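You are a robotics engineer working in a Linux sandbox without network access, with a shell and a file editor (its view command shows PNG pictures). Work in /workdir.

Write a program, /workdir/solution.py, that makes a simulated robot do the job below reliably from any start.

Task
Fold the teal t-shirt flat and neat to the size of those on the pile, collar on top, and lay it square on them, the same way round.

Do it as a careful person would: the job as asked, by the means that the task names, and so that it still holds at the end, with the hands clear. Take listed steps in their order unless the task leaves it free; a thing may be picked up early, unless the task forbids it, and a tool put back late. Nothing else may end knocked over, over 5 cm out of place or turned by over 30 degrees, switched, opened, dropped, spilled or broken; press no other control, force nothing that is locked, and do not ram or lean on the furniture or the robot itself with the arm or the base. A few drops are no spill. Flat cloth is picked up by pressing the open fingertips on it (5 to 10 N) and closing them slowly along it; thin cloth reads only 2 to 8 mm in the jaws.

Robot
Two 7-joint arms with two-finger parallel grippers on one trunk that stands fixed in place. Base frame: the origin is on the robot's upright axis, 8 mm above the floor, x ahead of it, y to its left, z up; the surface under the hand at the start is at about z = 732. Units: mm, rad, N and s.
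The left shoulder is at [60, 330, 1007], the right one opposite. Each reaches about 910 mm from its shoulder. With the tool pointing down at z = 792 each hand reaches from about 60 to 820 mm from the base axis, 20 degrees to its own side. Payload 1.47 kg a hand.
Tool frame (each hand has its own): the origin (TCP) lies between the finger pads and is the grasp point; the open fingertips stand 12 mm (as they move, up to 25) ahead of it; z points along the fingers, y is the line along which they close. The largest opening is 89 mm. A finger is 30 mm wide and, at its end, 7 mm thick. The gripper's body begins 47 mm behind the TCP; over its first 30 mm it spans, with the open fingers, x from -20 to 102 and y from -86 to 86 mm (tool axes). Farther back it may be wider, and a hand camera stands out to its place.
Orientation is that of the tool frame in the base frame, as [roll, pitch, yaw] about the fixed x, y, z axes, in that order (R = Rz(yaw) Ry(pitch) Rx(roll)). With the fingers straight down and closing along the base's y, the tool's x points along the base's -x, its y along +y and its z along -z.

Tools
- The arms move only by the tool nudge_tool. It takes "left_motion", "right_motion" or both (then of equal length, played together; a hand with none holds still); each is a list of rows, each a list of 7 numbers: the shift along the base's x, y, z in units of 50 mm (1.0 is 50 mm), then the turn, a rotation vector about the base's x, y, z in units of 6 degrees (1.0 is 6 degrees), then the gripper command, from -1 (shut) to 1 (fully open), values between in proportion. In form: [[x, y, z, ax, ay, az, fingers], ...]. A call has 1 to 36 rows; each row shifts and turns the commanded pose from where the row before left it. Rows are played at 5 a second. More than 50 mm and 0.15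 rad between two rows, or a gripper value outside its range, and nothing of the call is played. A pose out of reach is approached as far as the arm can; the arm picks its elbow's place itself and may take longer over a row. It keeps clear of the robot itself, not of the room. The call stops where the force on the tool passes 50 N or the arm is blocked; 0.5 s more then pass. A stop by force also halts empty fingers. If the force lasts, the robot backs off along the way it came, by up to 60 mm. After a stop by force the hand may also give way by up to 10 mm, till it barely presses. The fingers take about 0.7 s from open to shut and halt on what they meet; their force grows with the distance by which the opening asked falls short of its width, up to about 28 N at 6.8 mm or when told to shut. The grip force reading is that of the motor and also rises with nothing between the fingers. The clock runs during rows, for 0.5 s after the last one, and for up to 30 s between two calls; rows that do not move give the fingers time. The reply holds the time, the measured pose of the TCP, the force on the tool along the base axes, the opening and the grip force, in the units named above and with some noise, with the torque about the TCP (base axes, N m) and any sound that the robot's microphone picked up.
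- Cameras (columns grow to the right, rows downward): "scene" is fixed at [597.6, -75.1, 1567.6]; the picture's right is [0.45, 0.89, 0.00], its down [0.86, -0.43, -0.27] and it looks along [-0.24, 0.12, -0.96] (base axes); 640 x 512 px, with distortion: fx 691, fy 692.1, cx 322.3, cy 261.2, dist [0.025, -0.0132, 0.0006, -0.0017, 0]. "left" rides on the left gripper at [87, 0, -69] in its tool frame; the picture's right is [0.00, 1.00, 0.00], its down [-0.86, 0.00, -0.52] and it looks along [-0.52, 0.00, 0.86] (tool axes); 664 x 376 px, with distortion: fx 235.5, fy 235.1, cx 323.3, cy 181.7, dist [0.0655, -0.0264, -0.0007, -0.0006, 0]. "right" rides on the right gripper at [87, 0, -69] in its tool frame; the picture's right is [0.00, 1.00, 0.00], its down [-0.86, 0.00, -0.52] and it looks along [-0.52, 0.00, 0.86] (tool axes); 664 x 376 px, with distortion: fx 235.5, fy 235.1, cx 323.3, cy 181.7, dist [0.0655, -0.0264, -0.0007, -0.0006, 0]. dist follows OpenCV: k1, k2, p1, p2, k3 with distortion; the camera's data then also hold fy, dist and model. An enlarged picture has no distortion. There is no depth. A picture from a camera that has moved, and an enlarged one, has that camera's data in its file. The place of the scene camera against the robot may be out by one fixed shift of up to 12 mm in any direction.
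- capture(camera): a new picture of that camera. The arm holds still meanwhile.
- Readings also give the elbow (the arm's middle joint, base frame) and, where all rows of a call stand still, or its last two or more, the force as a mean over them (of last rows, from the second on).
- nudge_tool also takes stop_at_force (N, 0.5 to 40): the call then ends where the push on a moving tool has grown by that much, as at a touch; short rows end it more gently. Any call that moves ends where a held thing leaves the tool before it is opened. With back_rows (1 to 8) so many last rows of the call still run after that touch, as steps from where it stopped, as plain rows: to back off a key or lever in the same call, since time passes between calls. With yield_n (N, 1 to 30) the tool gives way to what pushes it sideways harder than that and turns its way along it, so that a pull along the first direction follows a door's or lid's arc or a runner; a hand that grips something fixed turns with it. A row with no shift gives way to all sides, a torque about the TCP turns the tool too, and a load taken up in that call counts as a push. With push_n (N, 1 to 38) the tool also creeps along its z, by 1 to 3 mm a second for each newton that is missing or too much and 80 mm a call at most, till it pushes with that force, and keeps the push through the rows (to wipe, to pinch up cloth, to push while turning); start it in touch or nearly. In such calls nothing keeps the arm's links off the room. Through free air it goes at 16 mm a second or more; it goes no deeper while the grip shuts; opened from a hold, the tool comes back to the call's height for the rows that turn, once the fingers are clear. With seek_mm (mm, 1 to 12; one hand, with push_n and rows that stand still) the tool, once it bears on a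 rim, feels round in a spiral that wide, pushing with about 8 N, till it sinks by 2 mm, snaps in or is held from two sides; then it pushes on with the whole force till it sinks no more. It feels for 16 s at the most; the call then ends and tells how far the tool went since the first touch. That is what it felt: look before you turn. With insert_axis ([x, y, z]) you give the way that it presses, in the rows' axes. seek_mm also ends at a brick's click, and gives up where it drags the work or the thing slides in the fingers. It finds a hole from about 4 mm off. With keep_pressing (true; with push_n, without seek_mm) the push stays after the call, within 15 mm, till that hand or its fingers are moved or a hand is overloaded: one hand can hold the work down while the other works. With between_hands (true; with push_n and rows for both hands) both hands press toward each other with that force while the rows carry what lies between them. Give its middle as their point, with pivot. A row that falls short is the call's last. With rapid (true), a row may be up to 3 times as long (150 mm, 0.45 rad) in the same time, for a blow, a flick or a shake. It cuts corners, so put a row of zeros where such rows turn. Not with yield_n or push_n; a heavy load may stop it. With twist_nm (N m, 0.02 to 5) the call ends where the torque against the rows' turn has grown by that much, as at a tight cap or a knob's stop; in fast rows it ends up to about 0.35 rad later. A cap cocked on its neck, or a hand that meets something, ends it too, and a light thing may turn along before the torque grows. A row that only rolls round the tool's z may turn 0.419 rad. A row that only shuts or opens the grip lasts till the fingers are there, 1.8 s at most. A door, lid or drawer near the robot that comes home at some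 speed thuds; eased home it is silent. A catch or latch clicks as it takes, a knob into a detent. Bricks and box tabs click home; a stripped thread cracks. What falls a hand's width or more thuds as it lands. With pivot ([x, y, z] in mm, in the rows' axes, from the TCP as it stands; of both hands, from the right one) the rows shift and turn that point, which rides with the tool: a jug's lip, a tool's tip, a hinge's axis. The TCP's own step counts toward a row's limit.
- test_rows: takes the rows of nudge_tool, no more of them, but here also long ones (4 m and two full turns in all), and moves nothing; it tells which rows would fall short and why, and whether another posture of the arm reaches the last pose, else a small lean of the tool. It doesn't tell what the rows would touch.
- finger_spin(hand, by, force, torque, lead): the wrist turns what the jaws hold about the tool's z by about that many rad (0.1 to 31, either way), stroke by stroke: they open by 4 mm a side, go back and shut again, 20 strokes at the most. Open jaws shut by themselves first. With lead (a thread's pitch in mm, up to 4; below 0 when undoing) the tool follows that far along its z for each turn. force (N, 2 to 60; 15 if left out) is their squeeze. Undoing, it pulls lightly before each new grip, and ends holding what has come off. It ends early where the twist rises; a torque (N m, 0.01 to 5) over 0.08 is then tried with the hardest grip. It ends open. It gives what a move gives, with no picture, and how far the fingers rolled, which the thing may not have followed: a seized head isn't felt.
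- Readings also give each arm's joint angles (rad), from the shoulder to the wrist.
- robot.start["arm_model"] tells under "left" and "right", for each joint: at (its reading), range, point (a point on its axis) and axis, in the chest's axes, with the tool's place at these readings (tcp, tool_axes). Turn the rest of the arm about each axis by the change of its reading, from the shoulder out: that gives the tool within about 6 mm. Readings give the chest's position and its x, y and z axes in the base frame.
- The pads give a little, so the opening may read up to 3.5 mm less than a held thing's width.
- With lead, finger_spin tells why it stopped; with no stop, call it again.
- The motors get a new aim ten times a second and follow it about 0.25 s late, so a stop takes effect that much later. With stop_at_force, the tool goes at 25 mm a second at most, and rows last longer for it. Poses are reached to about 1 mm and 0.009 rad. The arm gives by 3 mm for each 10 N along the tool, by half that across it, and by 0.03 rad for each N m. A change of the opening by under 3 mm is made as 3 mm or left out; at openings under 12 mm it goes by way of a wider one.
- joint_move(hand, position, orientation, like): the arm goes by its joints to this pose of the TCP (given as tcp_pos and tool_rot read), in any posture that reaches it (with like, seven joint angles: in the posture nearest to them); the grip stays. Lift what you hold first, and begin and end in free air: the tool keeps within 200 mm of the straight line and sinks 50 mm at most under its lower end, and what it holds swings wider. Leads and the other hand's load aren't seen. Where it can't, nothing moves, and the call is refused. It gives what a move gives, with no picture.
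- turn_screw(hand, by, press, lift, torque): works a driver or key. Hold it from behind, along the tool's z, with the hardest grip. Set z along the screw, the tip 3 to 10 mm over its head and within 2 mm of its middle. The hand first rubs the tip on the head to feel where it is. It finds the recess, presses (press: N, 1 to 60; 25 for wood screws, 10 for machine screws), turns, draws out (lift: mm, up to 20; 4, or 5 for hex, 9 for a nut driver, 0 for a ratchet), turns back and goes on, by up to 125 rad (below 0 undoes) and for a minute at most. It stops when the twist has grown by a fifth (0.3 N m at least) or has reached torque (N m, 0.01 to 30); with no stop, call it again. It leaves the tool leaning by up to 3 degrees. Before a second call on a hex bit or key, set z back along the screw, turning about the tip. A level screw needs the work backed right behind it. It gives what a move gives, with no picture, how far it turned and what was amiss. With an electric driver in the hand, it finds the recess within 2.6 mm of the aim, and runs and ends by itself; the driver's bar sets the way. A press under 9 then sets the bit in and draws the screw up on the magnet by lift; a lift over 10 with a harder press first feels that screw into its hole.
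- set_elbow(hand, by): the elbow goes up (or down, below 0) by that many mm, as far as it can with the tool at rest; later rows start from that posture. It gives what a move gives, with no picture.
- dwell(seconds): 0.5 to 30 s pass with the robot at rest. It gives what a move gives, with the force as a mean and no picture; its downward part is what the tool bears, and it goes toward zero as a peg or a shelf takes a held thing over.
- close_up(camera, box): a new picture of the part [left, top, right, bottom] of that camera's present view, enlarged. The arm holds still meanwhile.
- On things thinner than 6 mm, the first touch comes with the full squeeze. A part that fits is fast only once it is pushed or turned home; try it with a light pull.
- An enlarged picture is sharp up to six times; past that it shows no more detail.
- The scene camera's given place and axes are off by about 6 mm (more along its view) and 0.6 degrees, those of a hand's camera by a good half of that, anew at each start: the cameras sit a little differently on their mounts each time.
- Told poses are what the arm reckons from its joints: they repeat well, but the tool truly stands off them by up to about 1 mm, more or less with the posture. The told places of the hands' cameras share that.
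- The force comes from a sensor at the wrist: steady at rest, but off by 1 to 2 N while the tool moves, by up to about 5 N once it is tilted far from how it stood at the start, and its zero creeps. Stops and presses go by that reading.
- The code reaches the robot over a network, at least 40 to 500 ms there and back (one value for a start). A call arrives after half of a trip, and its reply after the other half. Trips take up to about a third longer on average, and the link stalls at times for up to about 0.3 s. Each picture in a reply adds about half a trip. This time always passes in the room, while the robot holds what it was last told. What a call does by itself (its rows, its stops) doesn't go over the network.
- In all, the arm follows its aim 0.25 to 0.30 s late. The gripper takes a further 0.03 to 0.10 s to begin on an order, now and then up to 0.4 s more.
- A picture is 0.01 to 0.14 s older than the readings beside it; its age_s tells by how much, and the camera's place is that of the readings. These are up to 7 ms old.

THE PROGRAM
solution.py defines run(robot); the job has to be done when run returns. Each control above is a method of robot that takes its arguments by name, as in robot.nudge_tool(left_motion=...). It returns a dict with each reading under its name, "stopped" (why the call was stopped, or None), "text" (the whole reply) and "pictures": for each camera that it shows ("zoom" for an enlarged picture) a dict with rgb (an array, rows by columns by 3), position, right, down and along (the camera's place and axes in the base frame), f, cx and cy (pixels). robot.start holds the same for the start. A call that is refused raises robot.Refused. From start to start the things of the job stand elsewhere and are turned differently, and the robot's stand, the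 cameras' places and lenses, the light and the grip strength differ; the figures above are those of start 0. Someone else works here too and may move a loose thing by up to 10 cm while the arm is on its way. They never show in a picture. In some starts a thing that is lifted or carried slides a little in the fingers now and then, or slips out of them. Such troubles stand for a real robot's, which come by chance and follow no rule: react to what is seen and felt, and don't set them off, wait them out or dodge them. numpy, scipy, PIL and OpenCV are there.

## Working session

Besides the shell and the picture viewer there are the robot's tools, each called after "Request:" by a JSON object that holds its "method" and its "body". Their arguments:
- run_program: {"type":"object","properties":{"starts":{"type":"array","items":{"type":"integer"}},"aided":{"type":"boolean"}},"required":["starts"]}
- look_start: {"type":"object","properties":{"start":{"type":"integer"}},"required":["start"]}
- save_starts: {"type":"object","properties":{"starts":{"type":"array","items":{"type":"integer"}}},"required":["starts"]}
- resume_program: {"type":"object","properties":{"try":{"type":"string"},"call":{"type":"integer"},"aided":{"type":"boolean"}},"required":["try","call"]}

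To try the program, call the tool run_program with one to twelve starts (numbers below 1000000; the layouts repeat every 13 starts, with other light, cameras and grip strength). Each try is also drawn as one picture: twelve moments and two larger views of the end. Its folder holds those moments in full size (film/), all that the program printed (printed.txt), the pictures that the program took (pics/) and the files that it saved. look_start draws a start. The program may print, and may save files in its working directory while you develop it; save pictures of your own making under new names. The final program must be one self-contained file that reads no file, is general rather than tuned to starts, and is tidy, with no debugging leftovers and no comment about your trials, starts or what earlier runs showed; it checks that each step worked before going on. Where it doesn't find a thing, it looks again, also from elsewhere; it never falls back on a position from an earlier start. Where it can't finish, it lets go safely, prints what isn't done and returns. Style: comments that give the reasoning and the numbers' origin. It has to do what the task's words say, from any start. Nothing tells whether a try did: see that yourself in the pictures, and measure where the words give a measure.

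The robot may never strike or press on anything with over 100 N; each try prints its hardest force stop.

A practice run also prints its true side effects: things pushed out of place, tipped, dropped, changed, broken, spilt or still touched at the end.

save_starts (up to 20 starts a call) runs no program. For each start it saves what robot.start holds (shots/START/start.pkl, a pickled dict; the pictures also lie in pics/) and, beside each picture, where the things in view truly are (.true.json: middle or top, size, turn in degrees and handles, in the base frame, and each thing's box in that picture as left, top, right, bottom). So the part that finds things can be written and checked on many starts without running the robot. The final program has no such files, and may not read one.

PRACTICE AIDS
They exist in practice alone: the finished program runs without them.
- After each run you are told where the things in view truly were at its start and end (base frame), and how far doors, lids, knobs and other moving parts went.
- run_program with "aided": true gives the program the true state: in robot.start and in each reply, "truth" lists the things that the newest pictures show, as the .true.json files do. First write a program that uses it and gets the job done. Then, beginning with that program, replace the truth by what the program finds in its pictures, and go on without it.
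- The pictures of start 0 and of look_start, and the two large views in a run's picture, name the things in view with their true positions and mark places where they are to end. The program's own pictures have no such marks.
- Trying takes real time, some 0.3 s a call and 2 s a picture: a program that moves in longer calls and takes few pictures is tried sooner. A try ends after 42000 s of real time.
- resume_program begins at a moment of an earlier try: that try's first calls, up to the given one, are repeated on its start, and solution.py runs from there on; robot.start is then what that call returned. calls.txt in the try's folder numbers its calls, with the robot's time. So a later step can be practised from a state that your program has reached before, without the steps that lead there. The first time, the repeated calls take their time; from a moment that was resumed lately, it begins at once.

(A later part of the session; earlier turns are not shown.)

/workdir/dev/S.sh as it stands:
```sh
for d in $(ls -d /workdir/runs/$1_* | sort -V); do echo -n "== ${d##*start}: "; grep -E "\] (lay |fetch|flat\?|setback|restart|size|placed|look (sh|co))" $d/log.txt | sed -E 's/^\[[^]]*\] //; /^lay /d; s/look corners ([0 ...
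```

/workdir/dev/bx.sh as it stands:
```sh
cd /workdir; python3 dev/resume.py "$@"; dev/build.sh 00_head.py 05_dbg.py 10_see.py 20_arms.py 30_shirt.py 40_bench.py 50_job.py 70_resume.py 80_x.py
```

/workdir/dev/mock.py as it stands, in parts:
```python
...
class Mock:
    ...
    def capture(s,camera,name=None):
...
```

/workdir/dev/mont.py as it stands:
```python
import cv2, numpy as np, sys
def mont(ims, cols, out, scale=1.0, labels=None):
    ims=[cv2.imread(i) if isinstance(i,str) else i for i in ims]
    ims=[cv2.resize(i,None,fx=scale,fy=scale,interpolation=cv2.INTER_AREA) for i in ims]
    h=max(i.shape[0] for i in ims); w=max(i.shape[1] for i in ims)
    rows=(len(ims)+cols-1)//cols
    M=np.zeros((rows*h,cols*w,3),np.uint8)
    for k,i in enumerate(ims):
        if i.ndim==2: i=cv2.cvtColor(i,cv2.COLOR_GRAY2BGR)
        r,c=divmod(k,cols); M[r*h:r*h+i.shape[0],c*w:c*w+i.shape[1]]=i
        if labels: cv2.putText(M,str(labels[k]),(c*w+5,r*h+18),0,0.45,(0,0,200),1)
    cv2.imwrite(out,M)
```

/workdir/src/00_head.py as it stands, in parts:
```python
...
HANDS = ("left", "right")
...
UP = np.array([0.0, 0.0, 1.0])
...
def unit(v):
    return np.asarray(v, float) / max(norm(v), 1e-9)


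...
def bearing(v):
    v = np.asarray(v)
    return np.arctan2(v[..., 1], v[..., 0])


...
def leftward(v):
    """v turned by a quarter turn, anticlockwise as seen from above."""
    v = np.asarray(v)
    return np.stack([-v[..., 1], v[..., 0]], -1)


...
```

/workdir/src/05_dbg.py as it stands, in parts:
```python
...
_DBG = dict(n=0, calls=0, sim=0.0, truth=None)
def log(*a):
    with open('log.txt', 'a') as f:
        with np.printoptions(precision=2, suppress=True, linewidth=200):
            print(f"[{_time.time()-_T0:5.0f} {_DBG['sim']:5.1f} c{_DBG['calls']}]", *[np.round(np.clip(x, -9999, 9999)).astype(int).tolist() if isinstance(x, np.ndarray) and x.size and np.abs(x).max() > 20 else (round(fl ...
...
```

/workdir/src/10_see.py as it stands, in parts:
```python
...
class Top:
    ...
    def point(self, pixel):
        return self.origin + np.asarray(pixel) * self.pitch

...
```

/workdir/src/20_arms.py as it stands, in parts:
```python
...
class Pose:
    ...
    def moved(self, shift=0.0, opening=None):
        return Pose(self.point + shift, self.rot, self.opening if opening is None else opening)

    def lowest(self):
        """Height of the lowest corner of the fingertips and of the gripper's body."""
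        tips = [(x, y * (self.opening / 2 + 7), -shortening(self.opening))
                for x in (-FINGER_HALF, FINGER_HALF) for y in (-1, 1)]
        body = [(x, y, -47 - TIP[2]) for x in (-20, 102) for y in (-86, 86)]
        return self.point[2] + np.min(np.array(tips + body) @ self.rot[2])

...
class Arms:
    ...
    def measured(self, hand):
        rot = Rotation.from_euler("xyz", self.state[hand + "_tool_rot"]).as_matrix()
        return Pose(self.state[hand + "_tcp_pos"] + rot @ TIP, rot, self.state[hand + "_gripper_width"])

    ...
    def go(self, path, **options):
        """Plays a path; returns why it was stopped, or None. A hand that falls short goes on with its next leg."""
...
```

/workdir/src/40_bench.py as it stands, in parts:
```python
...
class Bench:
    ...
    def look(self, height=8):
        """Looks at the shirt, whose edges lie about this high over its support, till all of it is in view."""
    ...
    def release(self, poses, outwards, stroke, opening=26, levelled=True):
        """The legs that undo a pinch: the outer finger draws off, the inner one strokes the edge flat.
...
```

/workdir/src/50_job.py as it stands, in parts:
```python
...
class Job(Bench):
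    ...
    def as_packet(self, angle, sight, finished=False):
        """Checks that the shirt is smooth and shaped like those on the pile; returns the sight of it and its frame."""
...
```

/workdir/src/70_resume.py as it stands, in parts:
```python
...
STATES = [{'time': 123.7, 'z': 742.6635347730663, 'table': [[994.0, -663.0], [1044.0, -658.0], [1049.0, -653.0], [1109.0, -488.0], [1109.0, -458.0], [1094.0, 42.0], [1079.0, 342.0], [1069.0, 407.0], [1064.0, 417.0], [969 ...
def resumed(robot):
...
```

View /workdir/view/o.png

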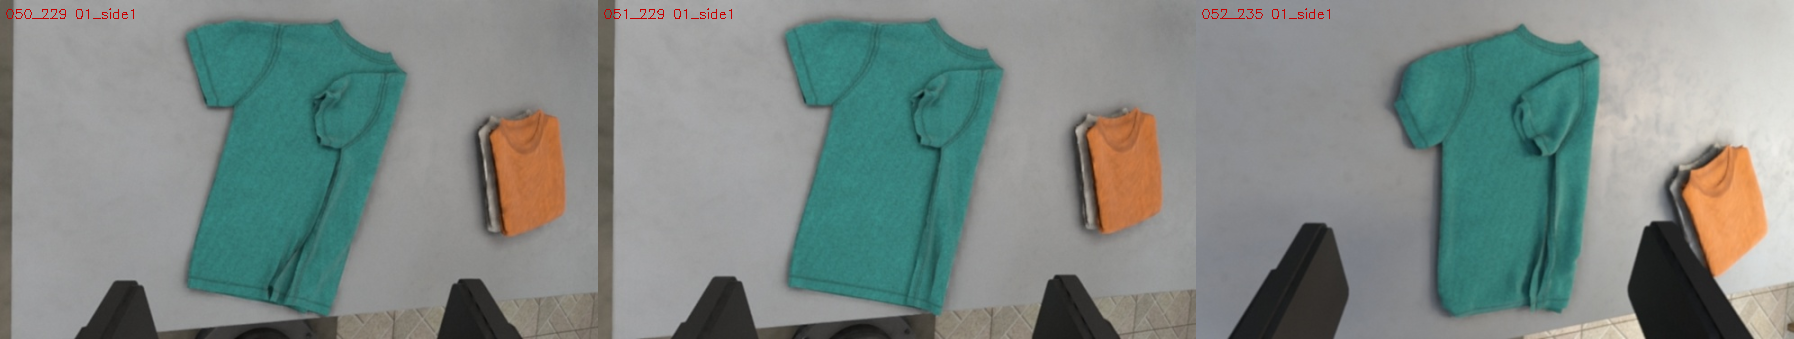

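```bash
cd /workdir; sed -n 62,84p runs/048_start237/calls.txt | tr '\n' ';'; echo; sed -n 54,74p runs/048_start236/calls.txt | tr '\n' ';'; echo; for s in 23 140 10; do echo == $s; grep -m1 -A14 '\] half' runs/049_start$s/log.txt | sed -E 's/^\[[^c]*(c[0-9]+)\]/\1/' | cut -c1-150; ls runs/049_start$s/z*half* runs/049_start$s/z*again* | head -2; done 2>/dev/null
```

```text
62 139.8 s test_rows;63 144.6 s nudge_tool;64 144.7 s capture;65 144.9 s capture;66 145.5 s test_rows;67 150.8 s nudge_tool;68 156.1 s nudge_tool;69 156.2 s test_rows;70 161.7 s nudge_tool;71 161.8 s capture;72 162.0 s capture;73 162.3 s test_rows;74 165.8 s nudge_tool;75 168.1 s nudge_tool;76 176.3 s nudge_tool;77 178.4 s nudge_tool;78 180.4 s nudge_tool;79 180.6 s capture;80 182.7 s nudge_tool;81 185.5 s joint_move;82 185.6 s capture;83 185.8 s capture;84 187.9 s nudge_tool;
54 130.7 s nudge_tool;55 130.8 s capture;56 130.8 s capture;57 131.3 s test_rows;58 135.3 s nudge_tool;59 139.8 s nudge_tool;60 139.8 s test_rows;61 143.9 s nudge_tool;62 144.0 s capture;63 144.1 s capture;64 144.3 s test_rows;65 147.2 s nudge_tool;66 149.4 s nudge_tool;67 157.3 s nudge_tool;68 158.7 s nudge_tool;69 160.9 s nudge_tool;70 161.0 s capture;71 163.3 s nudge_tool;72 167.7 s joint_move;73 167.7 s capture;74 167.8 s capture;
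== 23
c79 half 190.72 80 [array([ 65., 411.]), array([-58., 424.])]
c80 grips 3.84 [('right', 19, 41, 42), ('left', -45, 48, 48)]
c81   r 17 [845, -233, 744] w 2.4 F [-2.   2.7  5.1] q [ 0.1  1.   0.1  1.3  0.9  0.1 -1.1]
c81   l 17 [769, -149, 746] w 1.9 F [1.3 0.7 4.3] q [ 0.6  1.3  0.1  0.9  0.8  0.1 -1. ]
c82   r 22 [622, -451, 757] w 2.4 F [0.  0.4 0.5] q [-0.4  0.5  0.1  2.1  1.8  0.4 -2.3]
c82   l 22 [526, -381, 759] w 1.9 F [-0.1  0.3  0.9] q [ 1.3  1.3 -0.5  1.   0.6  0.1 -0.1]
c84   r 15 [559, -492, 1141] w 88.8 F [ 0.   0.1 -0.1] q [-0.6 -0.1  0.1  1.8  0.4  1.2 -0.1]
c84   l 15 [567, -167, 1126] w 88.8 F [-0.4  0.7  0.1] q [ 1.3  0.3 -0.6  1.5  0.6  0.7 -0.3]
c86 look half 35760.0 3204.0 True
c87 pile moved? 0.0 0.0
c89   r 10 [629, -368, 749] w 88.8 F [-0.2  0.   0.1] q [-0.2  0.6  0.2  1.8 -0.2  0.7  1. ]
c89   l 10 [419, 331, 1131] w 88.8 F [ 0.  -0.2  0.5] q [ 0.9 -0.8 -0.5  2.1 -0.5  1.4  0.5]
c90   r 8 [630, -367, 729] w 88.8 F [-0.2  0.   2.9] q [-0.2  0.6  0.2  1.8 -0.2  0.7  1. ] SHORT [ 0.15 -1.26  9.54] 0.0
c90    ! stopped in row 8 (right hand): the force on the tool changed by as much as was asked; the commanded pose now lies on the row's line, as far a
c90 spin right [630, -366] [662, -461] 10.42
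runs/049_start23/z10_half.jpg
runs/049_start23/z25_half.jpg
== 140
c79 half 188.46 160 [array([ 69., 411.]), array([-63., 418.])]
c79 no way [20, 34] 0 0
c80 grips 3.21 [('right', 3, 18, 17), ('left', -40, 48, 50)]
c81   r 17 [831, -239, 751] w 2.0 F [0.  1.7 5.8] q [ 0.3  1.1 -0.3  1.   0.4  0.7 -0.1]
c81   l 17 [736, -155, 757] w 3.2 F [1.7 0.9 5. ] q [ 0.5  1.2  0.2  1.2 -0.4 -0.1  0.2]
c82   r 22 [624, -478, 763] w 2.0 F [-0.1  0.1  0.5] q [ 0.   0.5 -0.3  2.1  0.6  0.4 -0.8]
c82   l 22 [518, -403, 772] w 2.8 F [1.1 0.  0.8] q [ 1.2  1.3 -0.3  0.9 -0.5  0.2  0.9]
c84   r 15 [602, -452, 1151] w 88.8 F [-0.4 -0.1  0.4] q [ 0.  -0.1 -0.4  1.7  0.4  1.2 -0.1]
c84   l 15 [609, -125, 1140] w 88.8 F [ 0.7 -0.3  0.4] q [0.3 0.3 0.5 1.5 0.1 0.7 0. ]
c86 look half 35664.0 4160.0 True
c87 pile moved? 0.0 0.0
c89   r 10 [618, -369, 761] w 88.8 F [ 0.2 -0.1  0.6] q [ 0.2  0.5 -0.3  1.9  0.2  0.8  0.7]
c89   l 10 [418, 330, 1144] w 88.8 F [ 0.2 -0.1  0.3] q [-0.1 -0.6  0.1  2.1  0.1  1.4 -0. ]
c90   r 8 [617, -370, 741] w 88.8 F [0.7 0.  3.1] q [ 0.2  0.6 -0.2  1.9  0.2  0.7  0.7] SHORT [-0.35 -2.12  9.72] 0.0
c90    ! stopped in row 8 (right hand): the force on the tool changed by as much as was asked; the commanded pose now lies on the row's line, as far a
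runs/049_start140/z10_half.jpg
runs/049_start140/z23_half.jpg
== 10
c69 half 190.17 0 [array([ 68., 407.]), array([-66., 417.])]
c70 grips 3.78 [('right', 47, 30, 30), ('left', -44, 36, 36)]
c71   r 16 [813, -115, 743] w 3.3 F [ 0.8 -1.   5.7] q [-0.1  1.2  0.5  1.2 -0.2  0.5 -0.6]
c71   l 16 [822, 6, 745] w 4.1 F [1.3 1.6 6.9] q [ 0.4  1.2 -0.1  1.   0.6  0.4 -0.9]
c72   r 19 [429, -126, 755] w 3.0 F [-0.1  0.7  1.6] q [-0.7  0.4  1.2  2.8  0.4 -0.3 -0.9]
c72   l 19 [416, -8, 757] w 4.1 F [ 0.6 -0.1  0.8] q [ 1.2  0.3 -0.4  2.3  2.7  0.1 -2.5]
c73   r 15 [372, -109, 763] w 59.6 F [ 0.1 -0.2 -0.1] q [-0.6  0.2  1.   3.  -0.2 -0.4 -0.2] SHORT [-56, 118, -372] 0.74
c73   l 15 [359, -30, 763] w 59.9 F [ 0.5  0.3 -0.2] q [ 2.4  0.9 -1.3  2.5  2.2  0.5 -1.4] SHORT [-73, -139, -368] 0.41
c73    ! stopped in row 8 (right hand): the arm was blocked (arm near the robot's body); the commanded pose is now the measured one
c73 setback stopped in row 8 (right hand): the arm was blocked (arm near the robot's body); the commanded pose is now the measured one
c74   l 6 [311, 27, 914] w 59.9 F [ 0.1  0.  -0.2] q [ 3.1  1.1 -2.1  2.8  1.4  0.8 -0.8]
c74   r 6 [313, -151, 915] w 59.9 F [0.2 0.  0.1] q [-0.6 -0.6  0.6  2.7 -2.1 -0.9  1.6]
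c75   l 4 [431, 109, 1131] w 88.8 F [ 0.1  0.1 -0.3] q [ 2.5  0.9 -2.5  2.3  1.1  1.3 -0.6]
c75   r 4 [428, -226, 1137] w 88.8 F [0.4 0.2 0. ] q [-1.  -0.4  0.6  1.9 -2.3 -1.3  2.5]
c76   jm left [ 0.4 -0.7  0.   2.4  0.4  0.8 -0.2]
runs/049_start10/z09_again.jpg
runs/049_start10/z29_again.jpg
```

```bash
cd /workdir; cat > src/80_x.py <<'E'


BIG = [[100, -900], [1200, -900], [1200, 700], [100, 700]]
STATES += [dict(time=156.1, z=738.7, table=BIG, pile=([446, -394], -0.14), pile_height=42, where=[420, 0], shirt=None, V={}),
           dict(time=139.8, z=749.5, table=BIG, pile=([506, -448], -0.33), pile_height=42, where=[500, 0], shirt=None, V={})]
MODE = dict(staged=True, ups=(0, 0, 0), stroke=28)
def run(robot):
    self = resumed(robot); arms = self.arms
    def snap(name):
        for c in HANDS: cv2.imwrite(f'x{name}_{c[0]}.jpg', robot.capture(camera=c)['pictures'][c]['rgb'][..., ::-1])
        log(name, [(arms.measured(h).point.round(), round(arms.measured(h).lowest() - self.z, 1), int(np.degrees(bearing(arms.aim[h].rot[:, 0])))) for h in HANDS])
    way = -self.shirt.along if hasattr(self, 'shirt') else leftward(unit((arms.aim['left'].point - arms.aim['right'].point)[:2]))
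    self.where = (arms.aim['left'].point + arms.aim['right'].point)[:2] / 2 - 90 * way
    path = self.release(dict(arms.aim), [way] * 2, MODE['stroke'])
    for k, up in enumerate(MODE['ups']):
        path[k] = ({h: p.moved(up * UP) for h, p in path[k][0].items()}, path[k][1])
    if MODE['staged']:
        snap('0')
        for k, leg in enumerate(path[:3]):
            self.go([leg]); snap(str(k + 1))
        path = path[3:]
    self.go(path); _DBG['name'] = 'half'
    with contextlib.suppress(Setback): self.as_packet(bearing(way), self.look())
E
bash dev/bx.sh 049_start23:10 049_start140:10; grep -E '^82 ' runs/049_start23/calls.txt runs/049_start140/calls.txt
```

```text
049_start23 half call 87 time 191.8
049_start140 half call 87 time 214.1
1871 solution.py
runs/049_start23/calls.txt:82 186.4 s nudge_tool
runs/049_start140/calls.txt:82 207.3 s nudge_tool
```

Request:
{"method": "resume_program", "body": {"try": "048_start237", "call": 68}}

```text
start 237: the program ran to its end; ended at 167 s after 15 calls; force stops 0; side effects: none; picture: runs/053_start237/film.png
truly, at the start (base frame, mm): teal t-shirt middle [378.0, -57.0, 765.0], its own corners (two of the hem, then the upper outer ends) [[396.0, -63.0, 740.0], [360.0, -7.0, 741.0], [337.0, 29.0, 745.0], [446.0, -128.0, 740.0]], the middle of its top edge [374.0, 58.0, 741.0], 24% lying open; folded orange t-shirt middle [446.0, -394.0, 770.0], turned -98.0 degrees; folded white t-shirt middle [456.0, -397.0, 749.0], turned -101.0 degrees
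truly, at the end (base frame, mm): teal t-shirt middle [338.0, 3.0, 753.0], its own corners (two of the hem, then the upper outer ends) [[263.0, -55.0, 751.0], [243.0, 15.0, 748.0], [333.0, -19.0, 744.0], [313.0, 40.0, 756.0]], the middle of its top edge [227.0, -43.0, 747.0], 28% lying open
```

```bash
cd /workdir; cat > dev/stg.py <<'P'
import sys,glob,re; sys.path.insert(0,'/workdir/dev')
from mont import *
d=glob.glob('/workdir/runs/'+sys.argv[1])[0]
fs=sorted(glob.glob(d+'/x*_l.jpg'))+sorted(glob.glob(d+'/x*_r.jpg'))+glob.glob(d+'/z*.jpg')
mont(fs,4,'/workdir/view/o.png',0.75,[f.split('/')[-1] for f in fs])
P
cat runs/053_*/log.txt | cut -c1-200 | sed 's/np.float64//g;s/array//g'; python3 dev/stg.py '053_*'
```

```text
[  688   0.0 c0] variant {'one': False, 'redo': False, 'mess': None, 'tries': 7}
[  697 156.1 c0] 0 [(([236.,  46., 750.]), (10.9), 100), (([260., -91., 756.]), (16.8), -80)]
[  715 157.6 c1]   l 2 [223, 44, 750] w 26.5 F [ 1.3 -0.1  3.9] q [ 0.2 -0.   0.9  2.7  0.1  0.4  2.7]
[  715 157.6 c1]   r 2 [247, -94, 756] w 25.6 F [ 0.3 -0.2  0. ] q [-0.1 -0.3  1.1  2.8  0.5  0.5  1.9]
[  722 157.6 c1] 1 [(([223.,  44., 750.]), (10.1), 100), (([247., -94., 756.]), (17.0), -80)]
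[  749 160.1 c2]   l 3 [185, 38, 748] w 43.5 F [ 0.1 -0.2  0.4] q [ 0.3 -0.1  0.9  2.8  0.2  0.4  2.8]
[  749 160.1 c2]   r 3 [210, -100, 754] w 43.5 F [-0.2 -0.1 -0.2] q [ 0.1 -0.4  1.1  2.9  0.7  0.5  1.9]
[  753 160.1 c2] 2 [(([185.,  38., 748.]), (10.1), 100), (([ 210., -100.,  754.]), (16.4), -80)]
[  763 161.6 c3]   l 2 [164, 35, 759] w 59.6 F [ 0.3  0.  -0.2] q [ 0.4 -0.2  0.9  2.8  0.3  0.5  2.7]
[  763 161.6 c3]   r 2 [191, -103, 766] w 59.6 F [0.2 0.1 0. ] q [ 0.2 -0.5  1.   2.9  0.7  0.6  1.9]
[  765 161.6 c3] 3 [(([164.,  35., 759.]), (22.9), 100), (([ 191., -103.,  766.]), (31.0), -80)]
[  767 166.2 c4]   l 13 [267, 170, 1135] w 88.3 F [ 0.1 -0.2  0.1] q [ 1.1 -1.4 -0.2  2.6 -0.3  1.2  0.5]
[  767 166.2 c4]   r 13 [268, -182, 1137] w 88.3 F [-0.1 -0.4 -0.5] q [ 0.8 -1.4 -0.2  2.6 -0.1  1.2  0.3]
[  769 166.2 c6] look half 38756.0 3944.0 True
[  770 166.2 c7] pile moved? 0.0 0.0
[  770 166.2 c7] size [199, 216] 4.39 3944.0 2276.0
```

View /workdir/view/o.png

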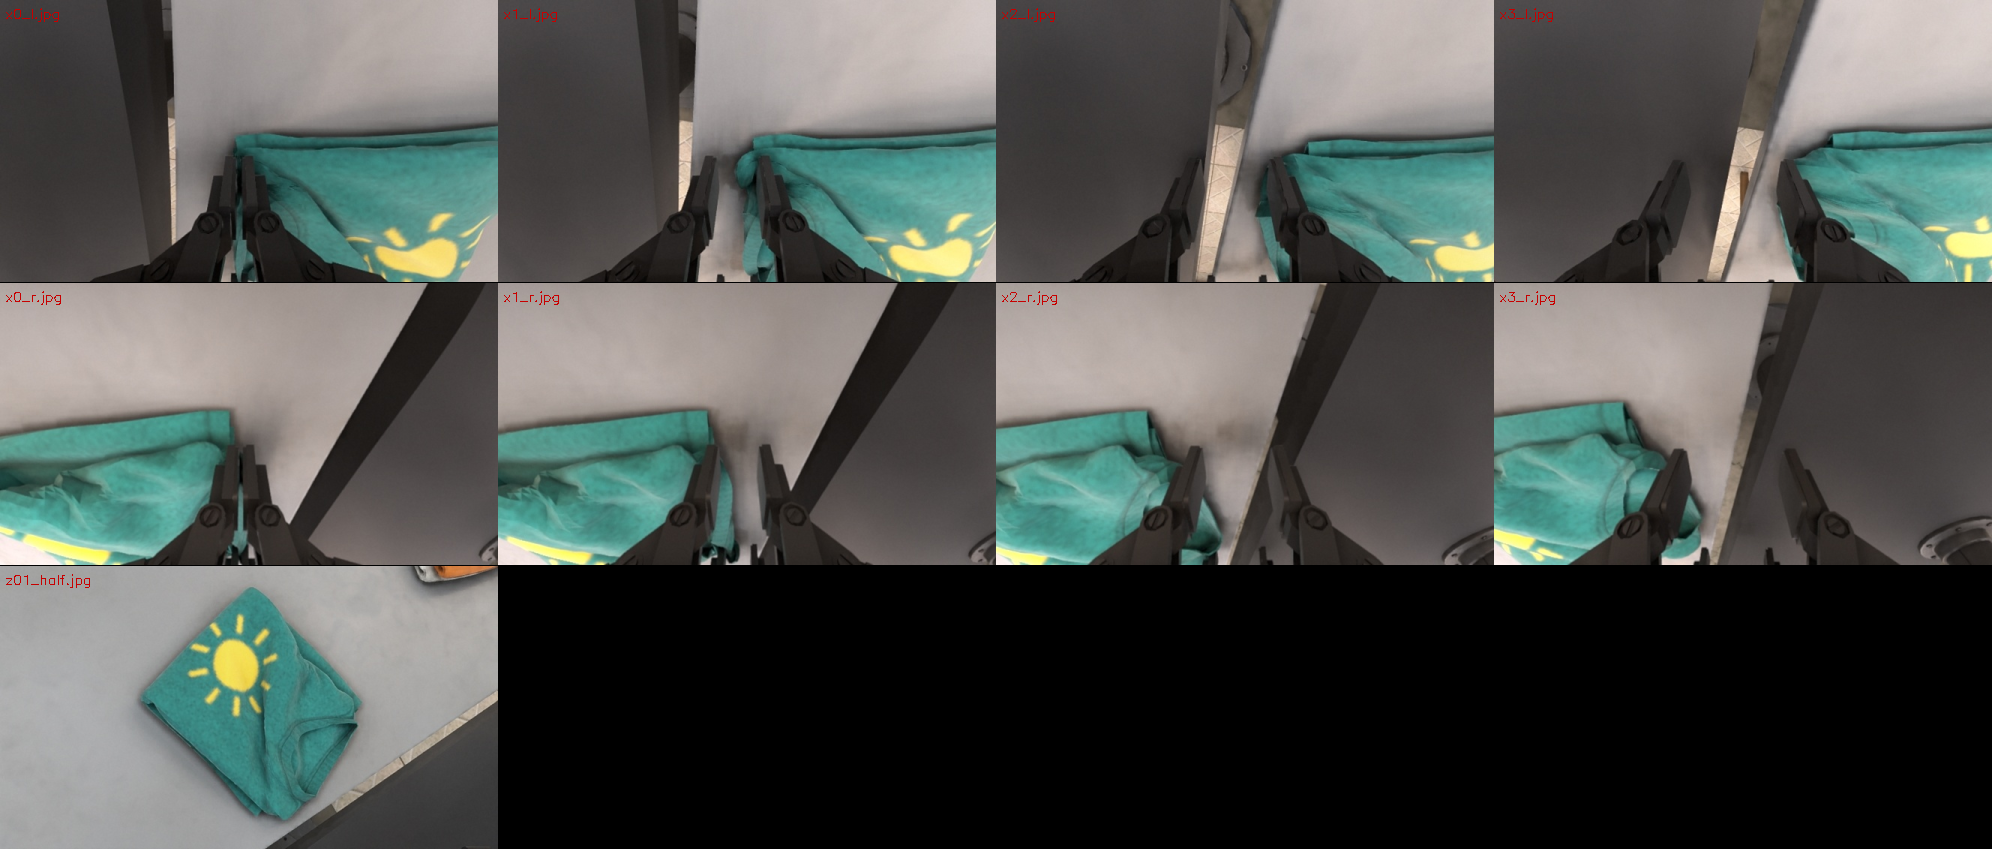

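```bash
cd /workdir && ls && ls src dev old && wc -l src/*.py && cat dev/final.sh dev/b3.sh
```

```text
__pycache__
dev
old
pics
runs
shots
solution.py
src
start0
view
dev:
L.sh
S.sh
b2.sh
b3.sh
base.py
bdry.sh
build.sh
bx.sh
cuts.py
ed.py
feas.py
final.sh
geo.py
halves.py
hist.py
hw.py
last.py
last.sh
lay.py
ld.py
lib.py
lint.py
m.sh
meas.py
mock.py
mont.py
ms.sh
pinch.py
pk.py
rel.py
resume.py
sf.py
sheet.py
stg.py
t_col.py
t_col2.py
t_col3.py
t_collar.py
t_f.py
t_m.py
t_neck.py
t_pm.py
t_rec.py
t_table.py
t_x.py
tp.py
tz.py
variants.py
where.py
z.py

old:
final_v13.py
src_v10
src_v11
src_v12
src_v13
src_v14
src_v2
src_v3
src_v4
src_v5
src_v6
src_v7
src_v8
src_v9

src:
00_head.py
05_dbg.py
10_see.py
20_arms.py
30_shirt.py
40_bench.py
50_job.py
59_xlib.py
60_x.py
70_resume.py
80_x.py
81_dry.py
    92 src/00_head.py
    51 src/05_dbg.py
   145 src/10_see.py
   266 src/20_arms.py
   200 src/30_shirt.py
   503 src/40_bench.py
   579 src/50_job.py
    68 src/59_xlib.py
     9 src/60_x.py
    12 src/70_resume.py
    23 src/80_x.py
    28 src/81_dry.py
  1976 total
cd /workdir; python3 - <<'P'
import re
s=''.join(open('src/'+f).read() for f in ('00_head.py','10_see.py','20_arms.py','30_shirt.py','40_bench.py','50_job.py'))
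s='\n'.join(l for l in s.split('\n') if not l.rstrip().endswith('#D'))
open('solution.py','w').write(s)
print(len(s.split('\n')),'lines; longest',max(map(len,s.split('\n'))),[w for w in ('_DBG','log(','note(','show(','V[','record(') if re.search(r'(?<![\w.])'+re.escape(w),s)])
P
cd /workdir; dev/build.sh 00_head.py 05_dbg.py 10_see.py 20_arms.py 30_shirt.py 40_bench.py 50_job.py
```

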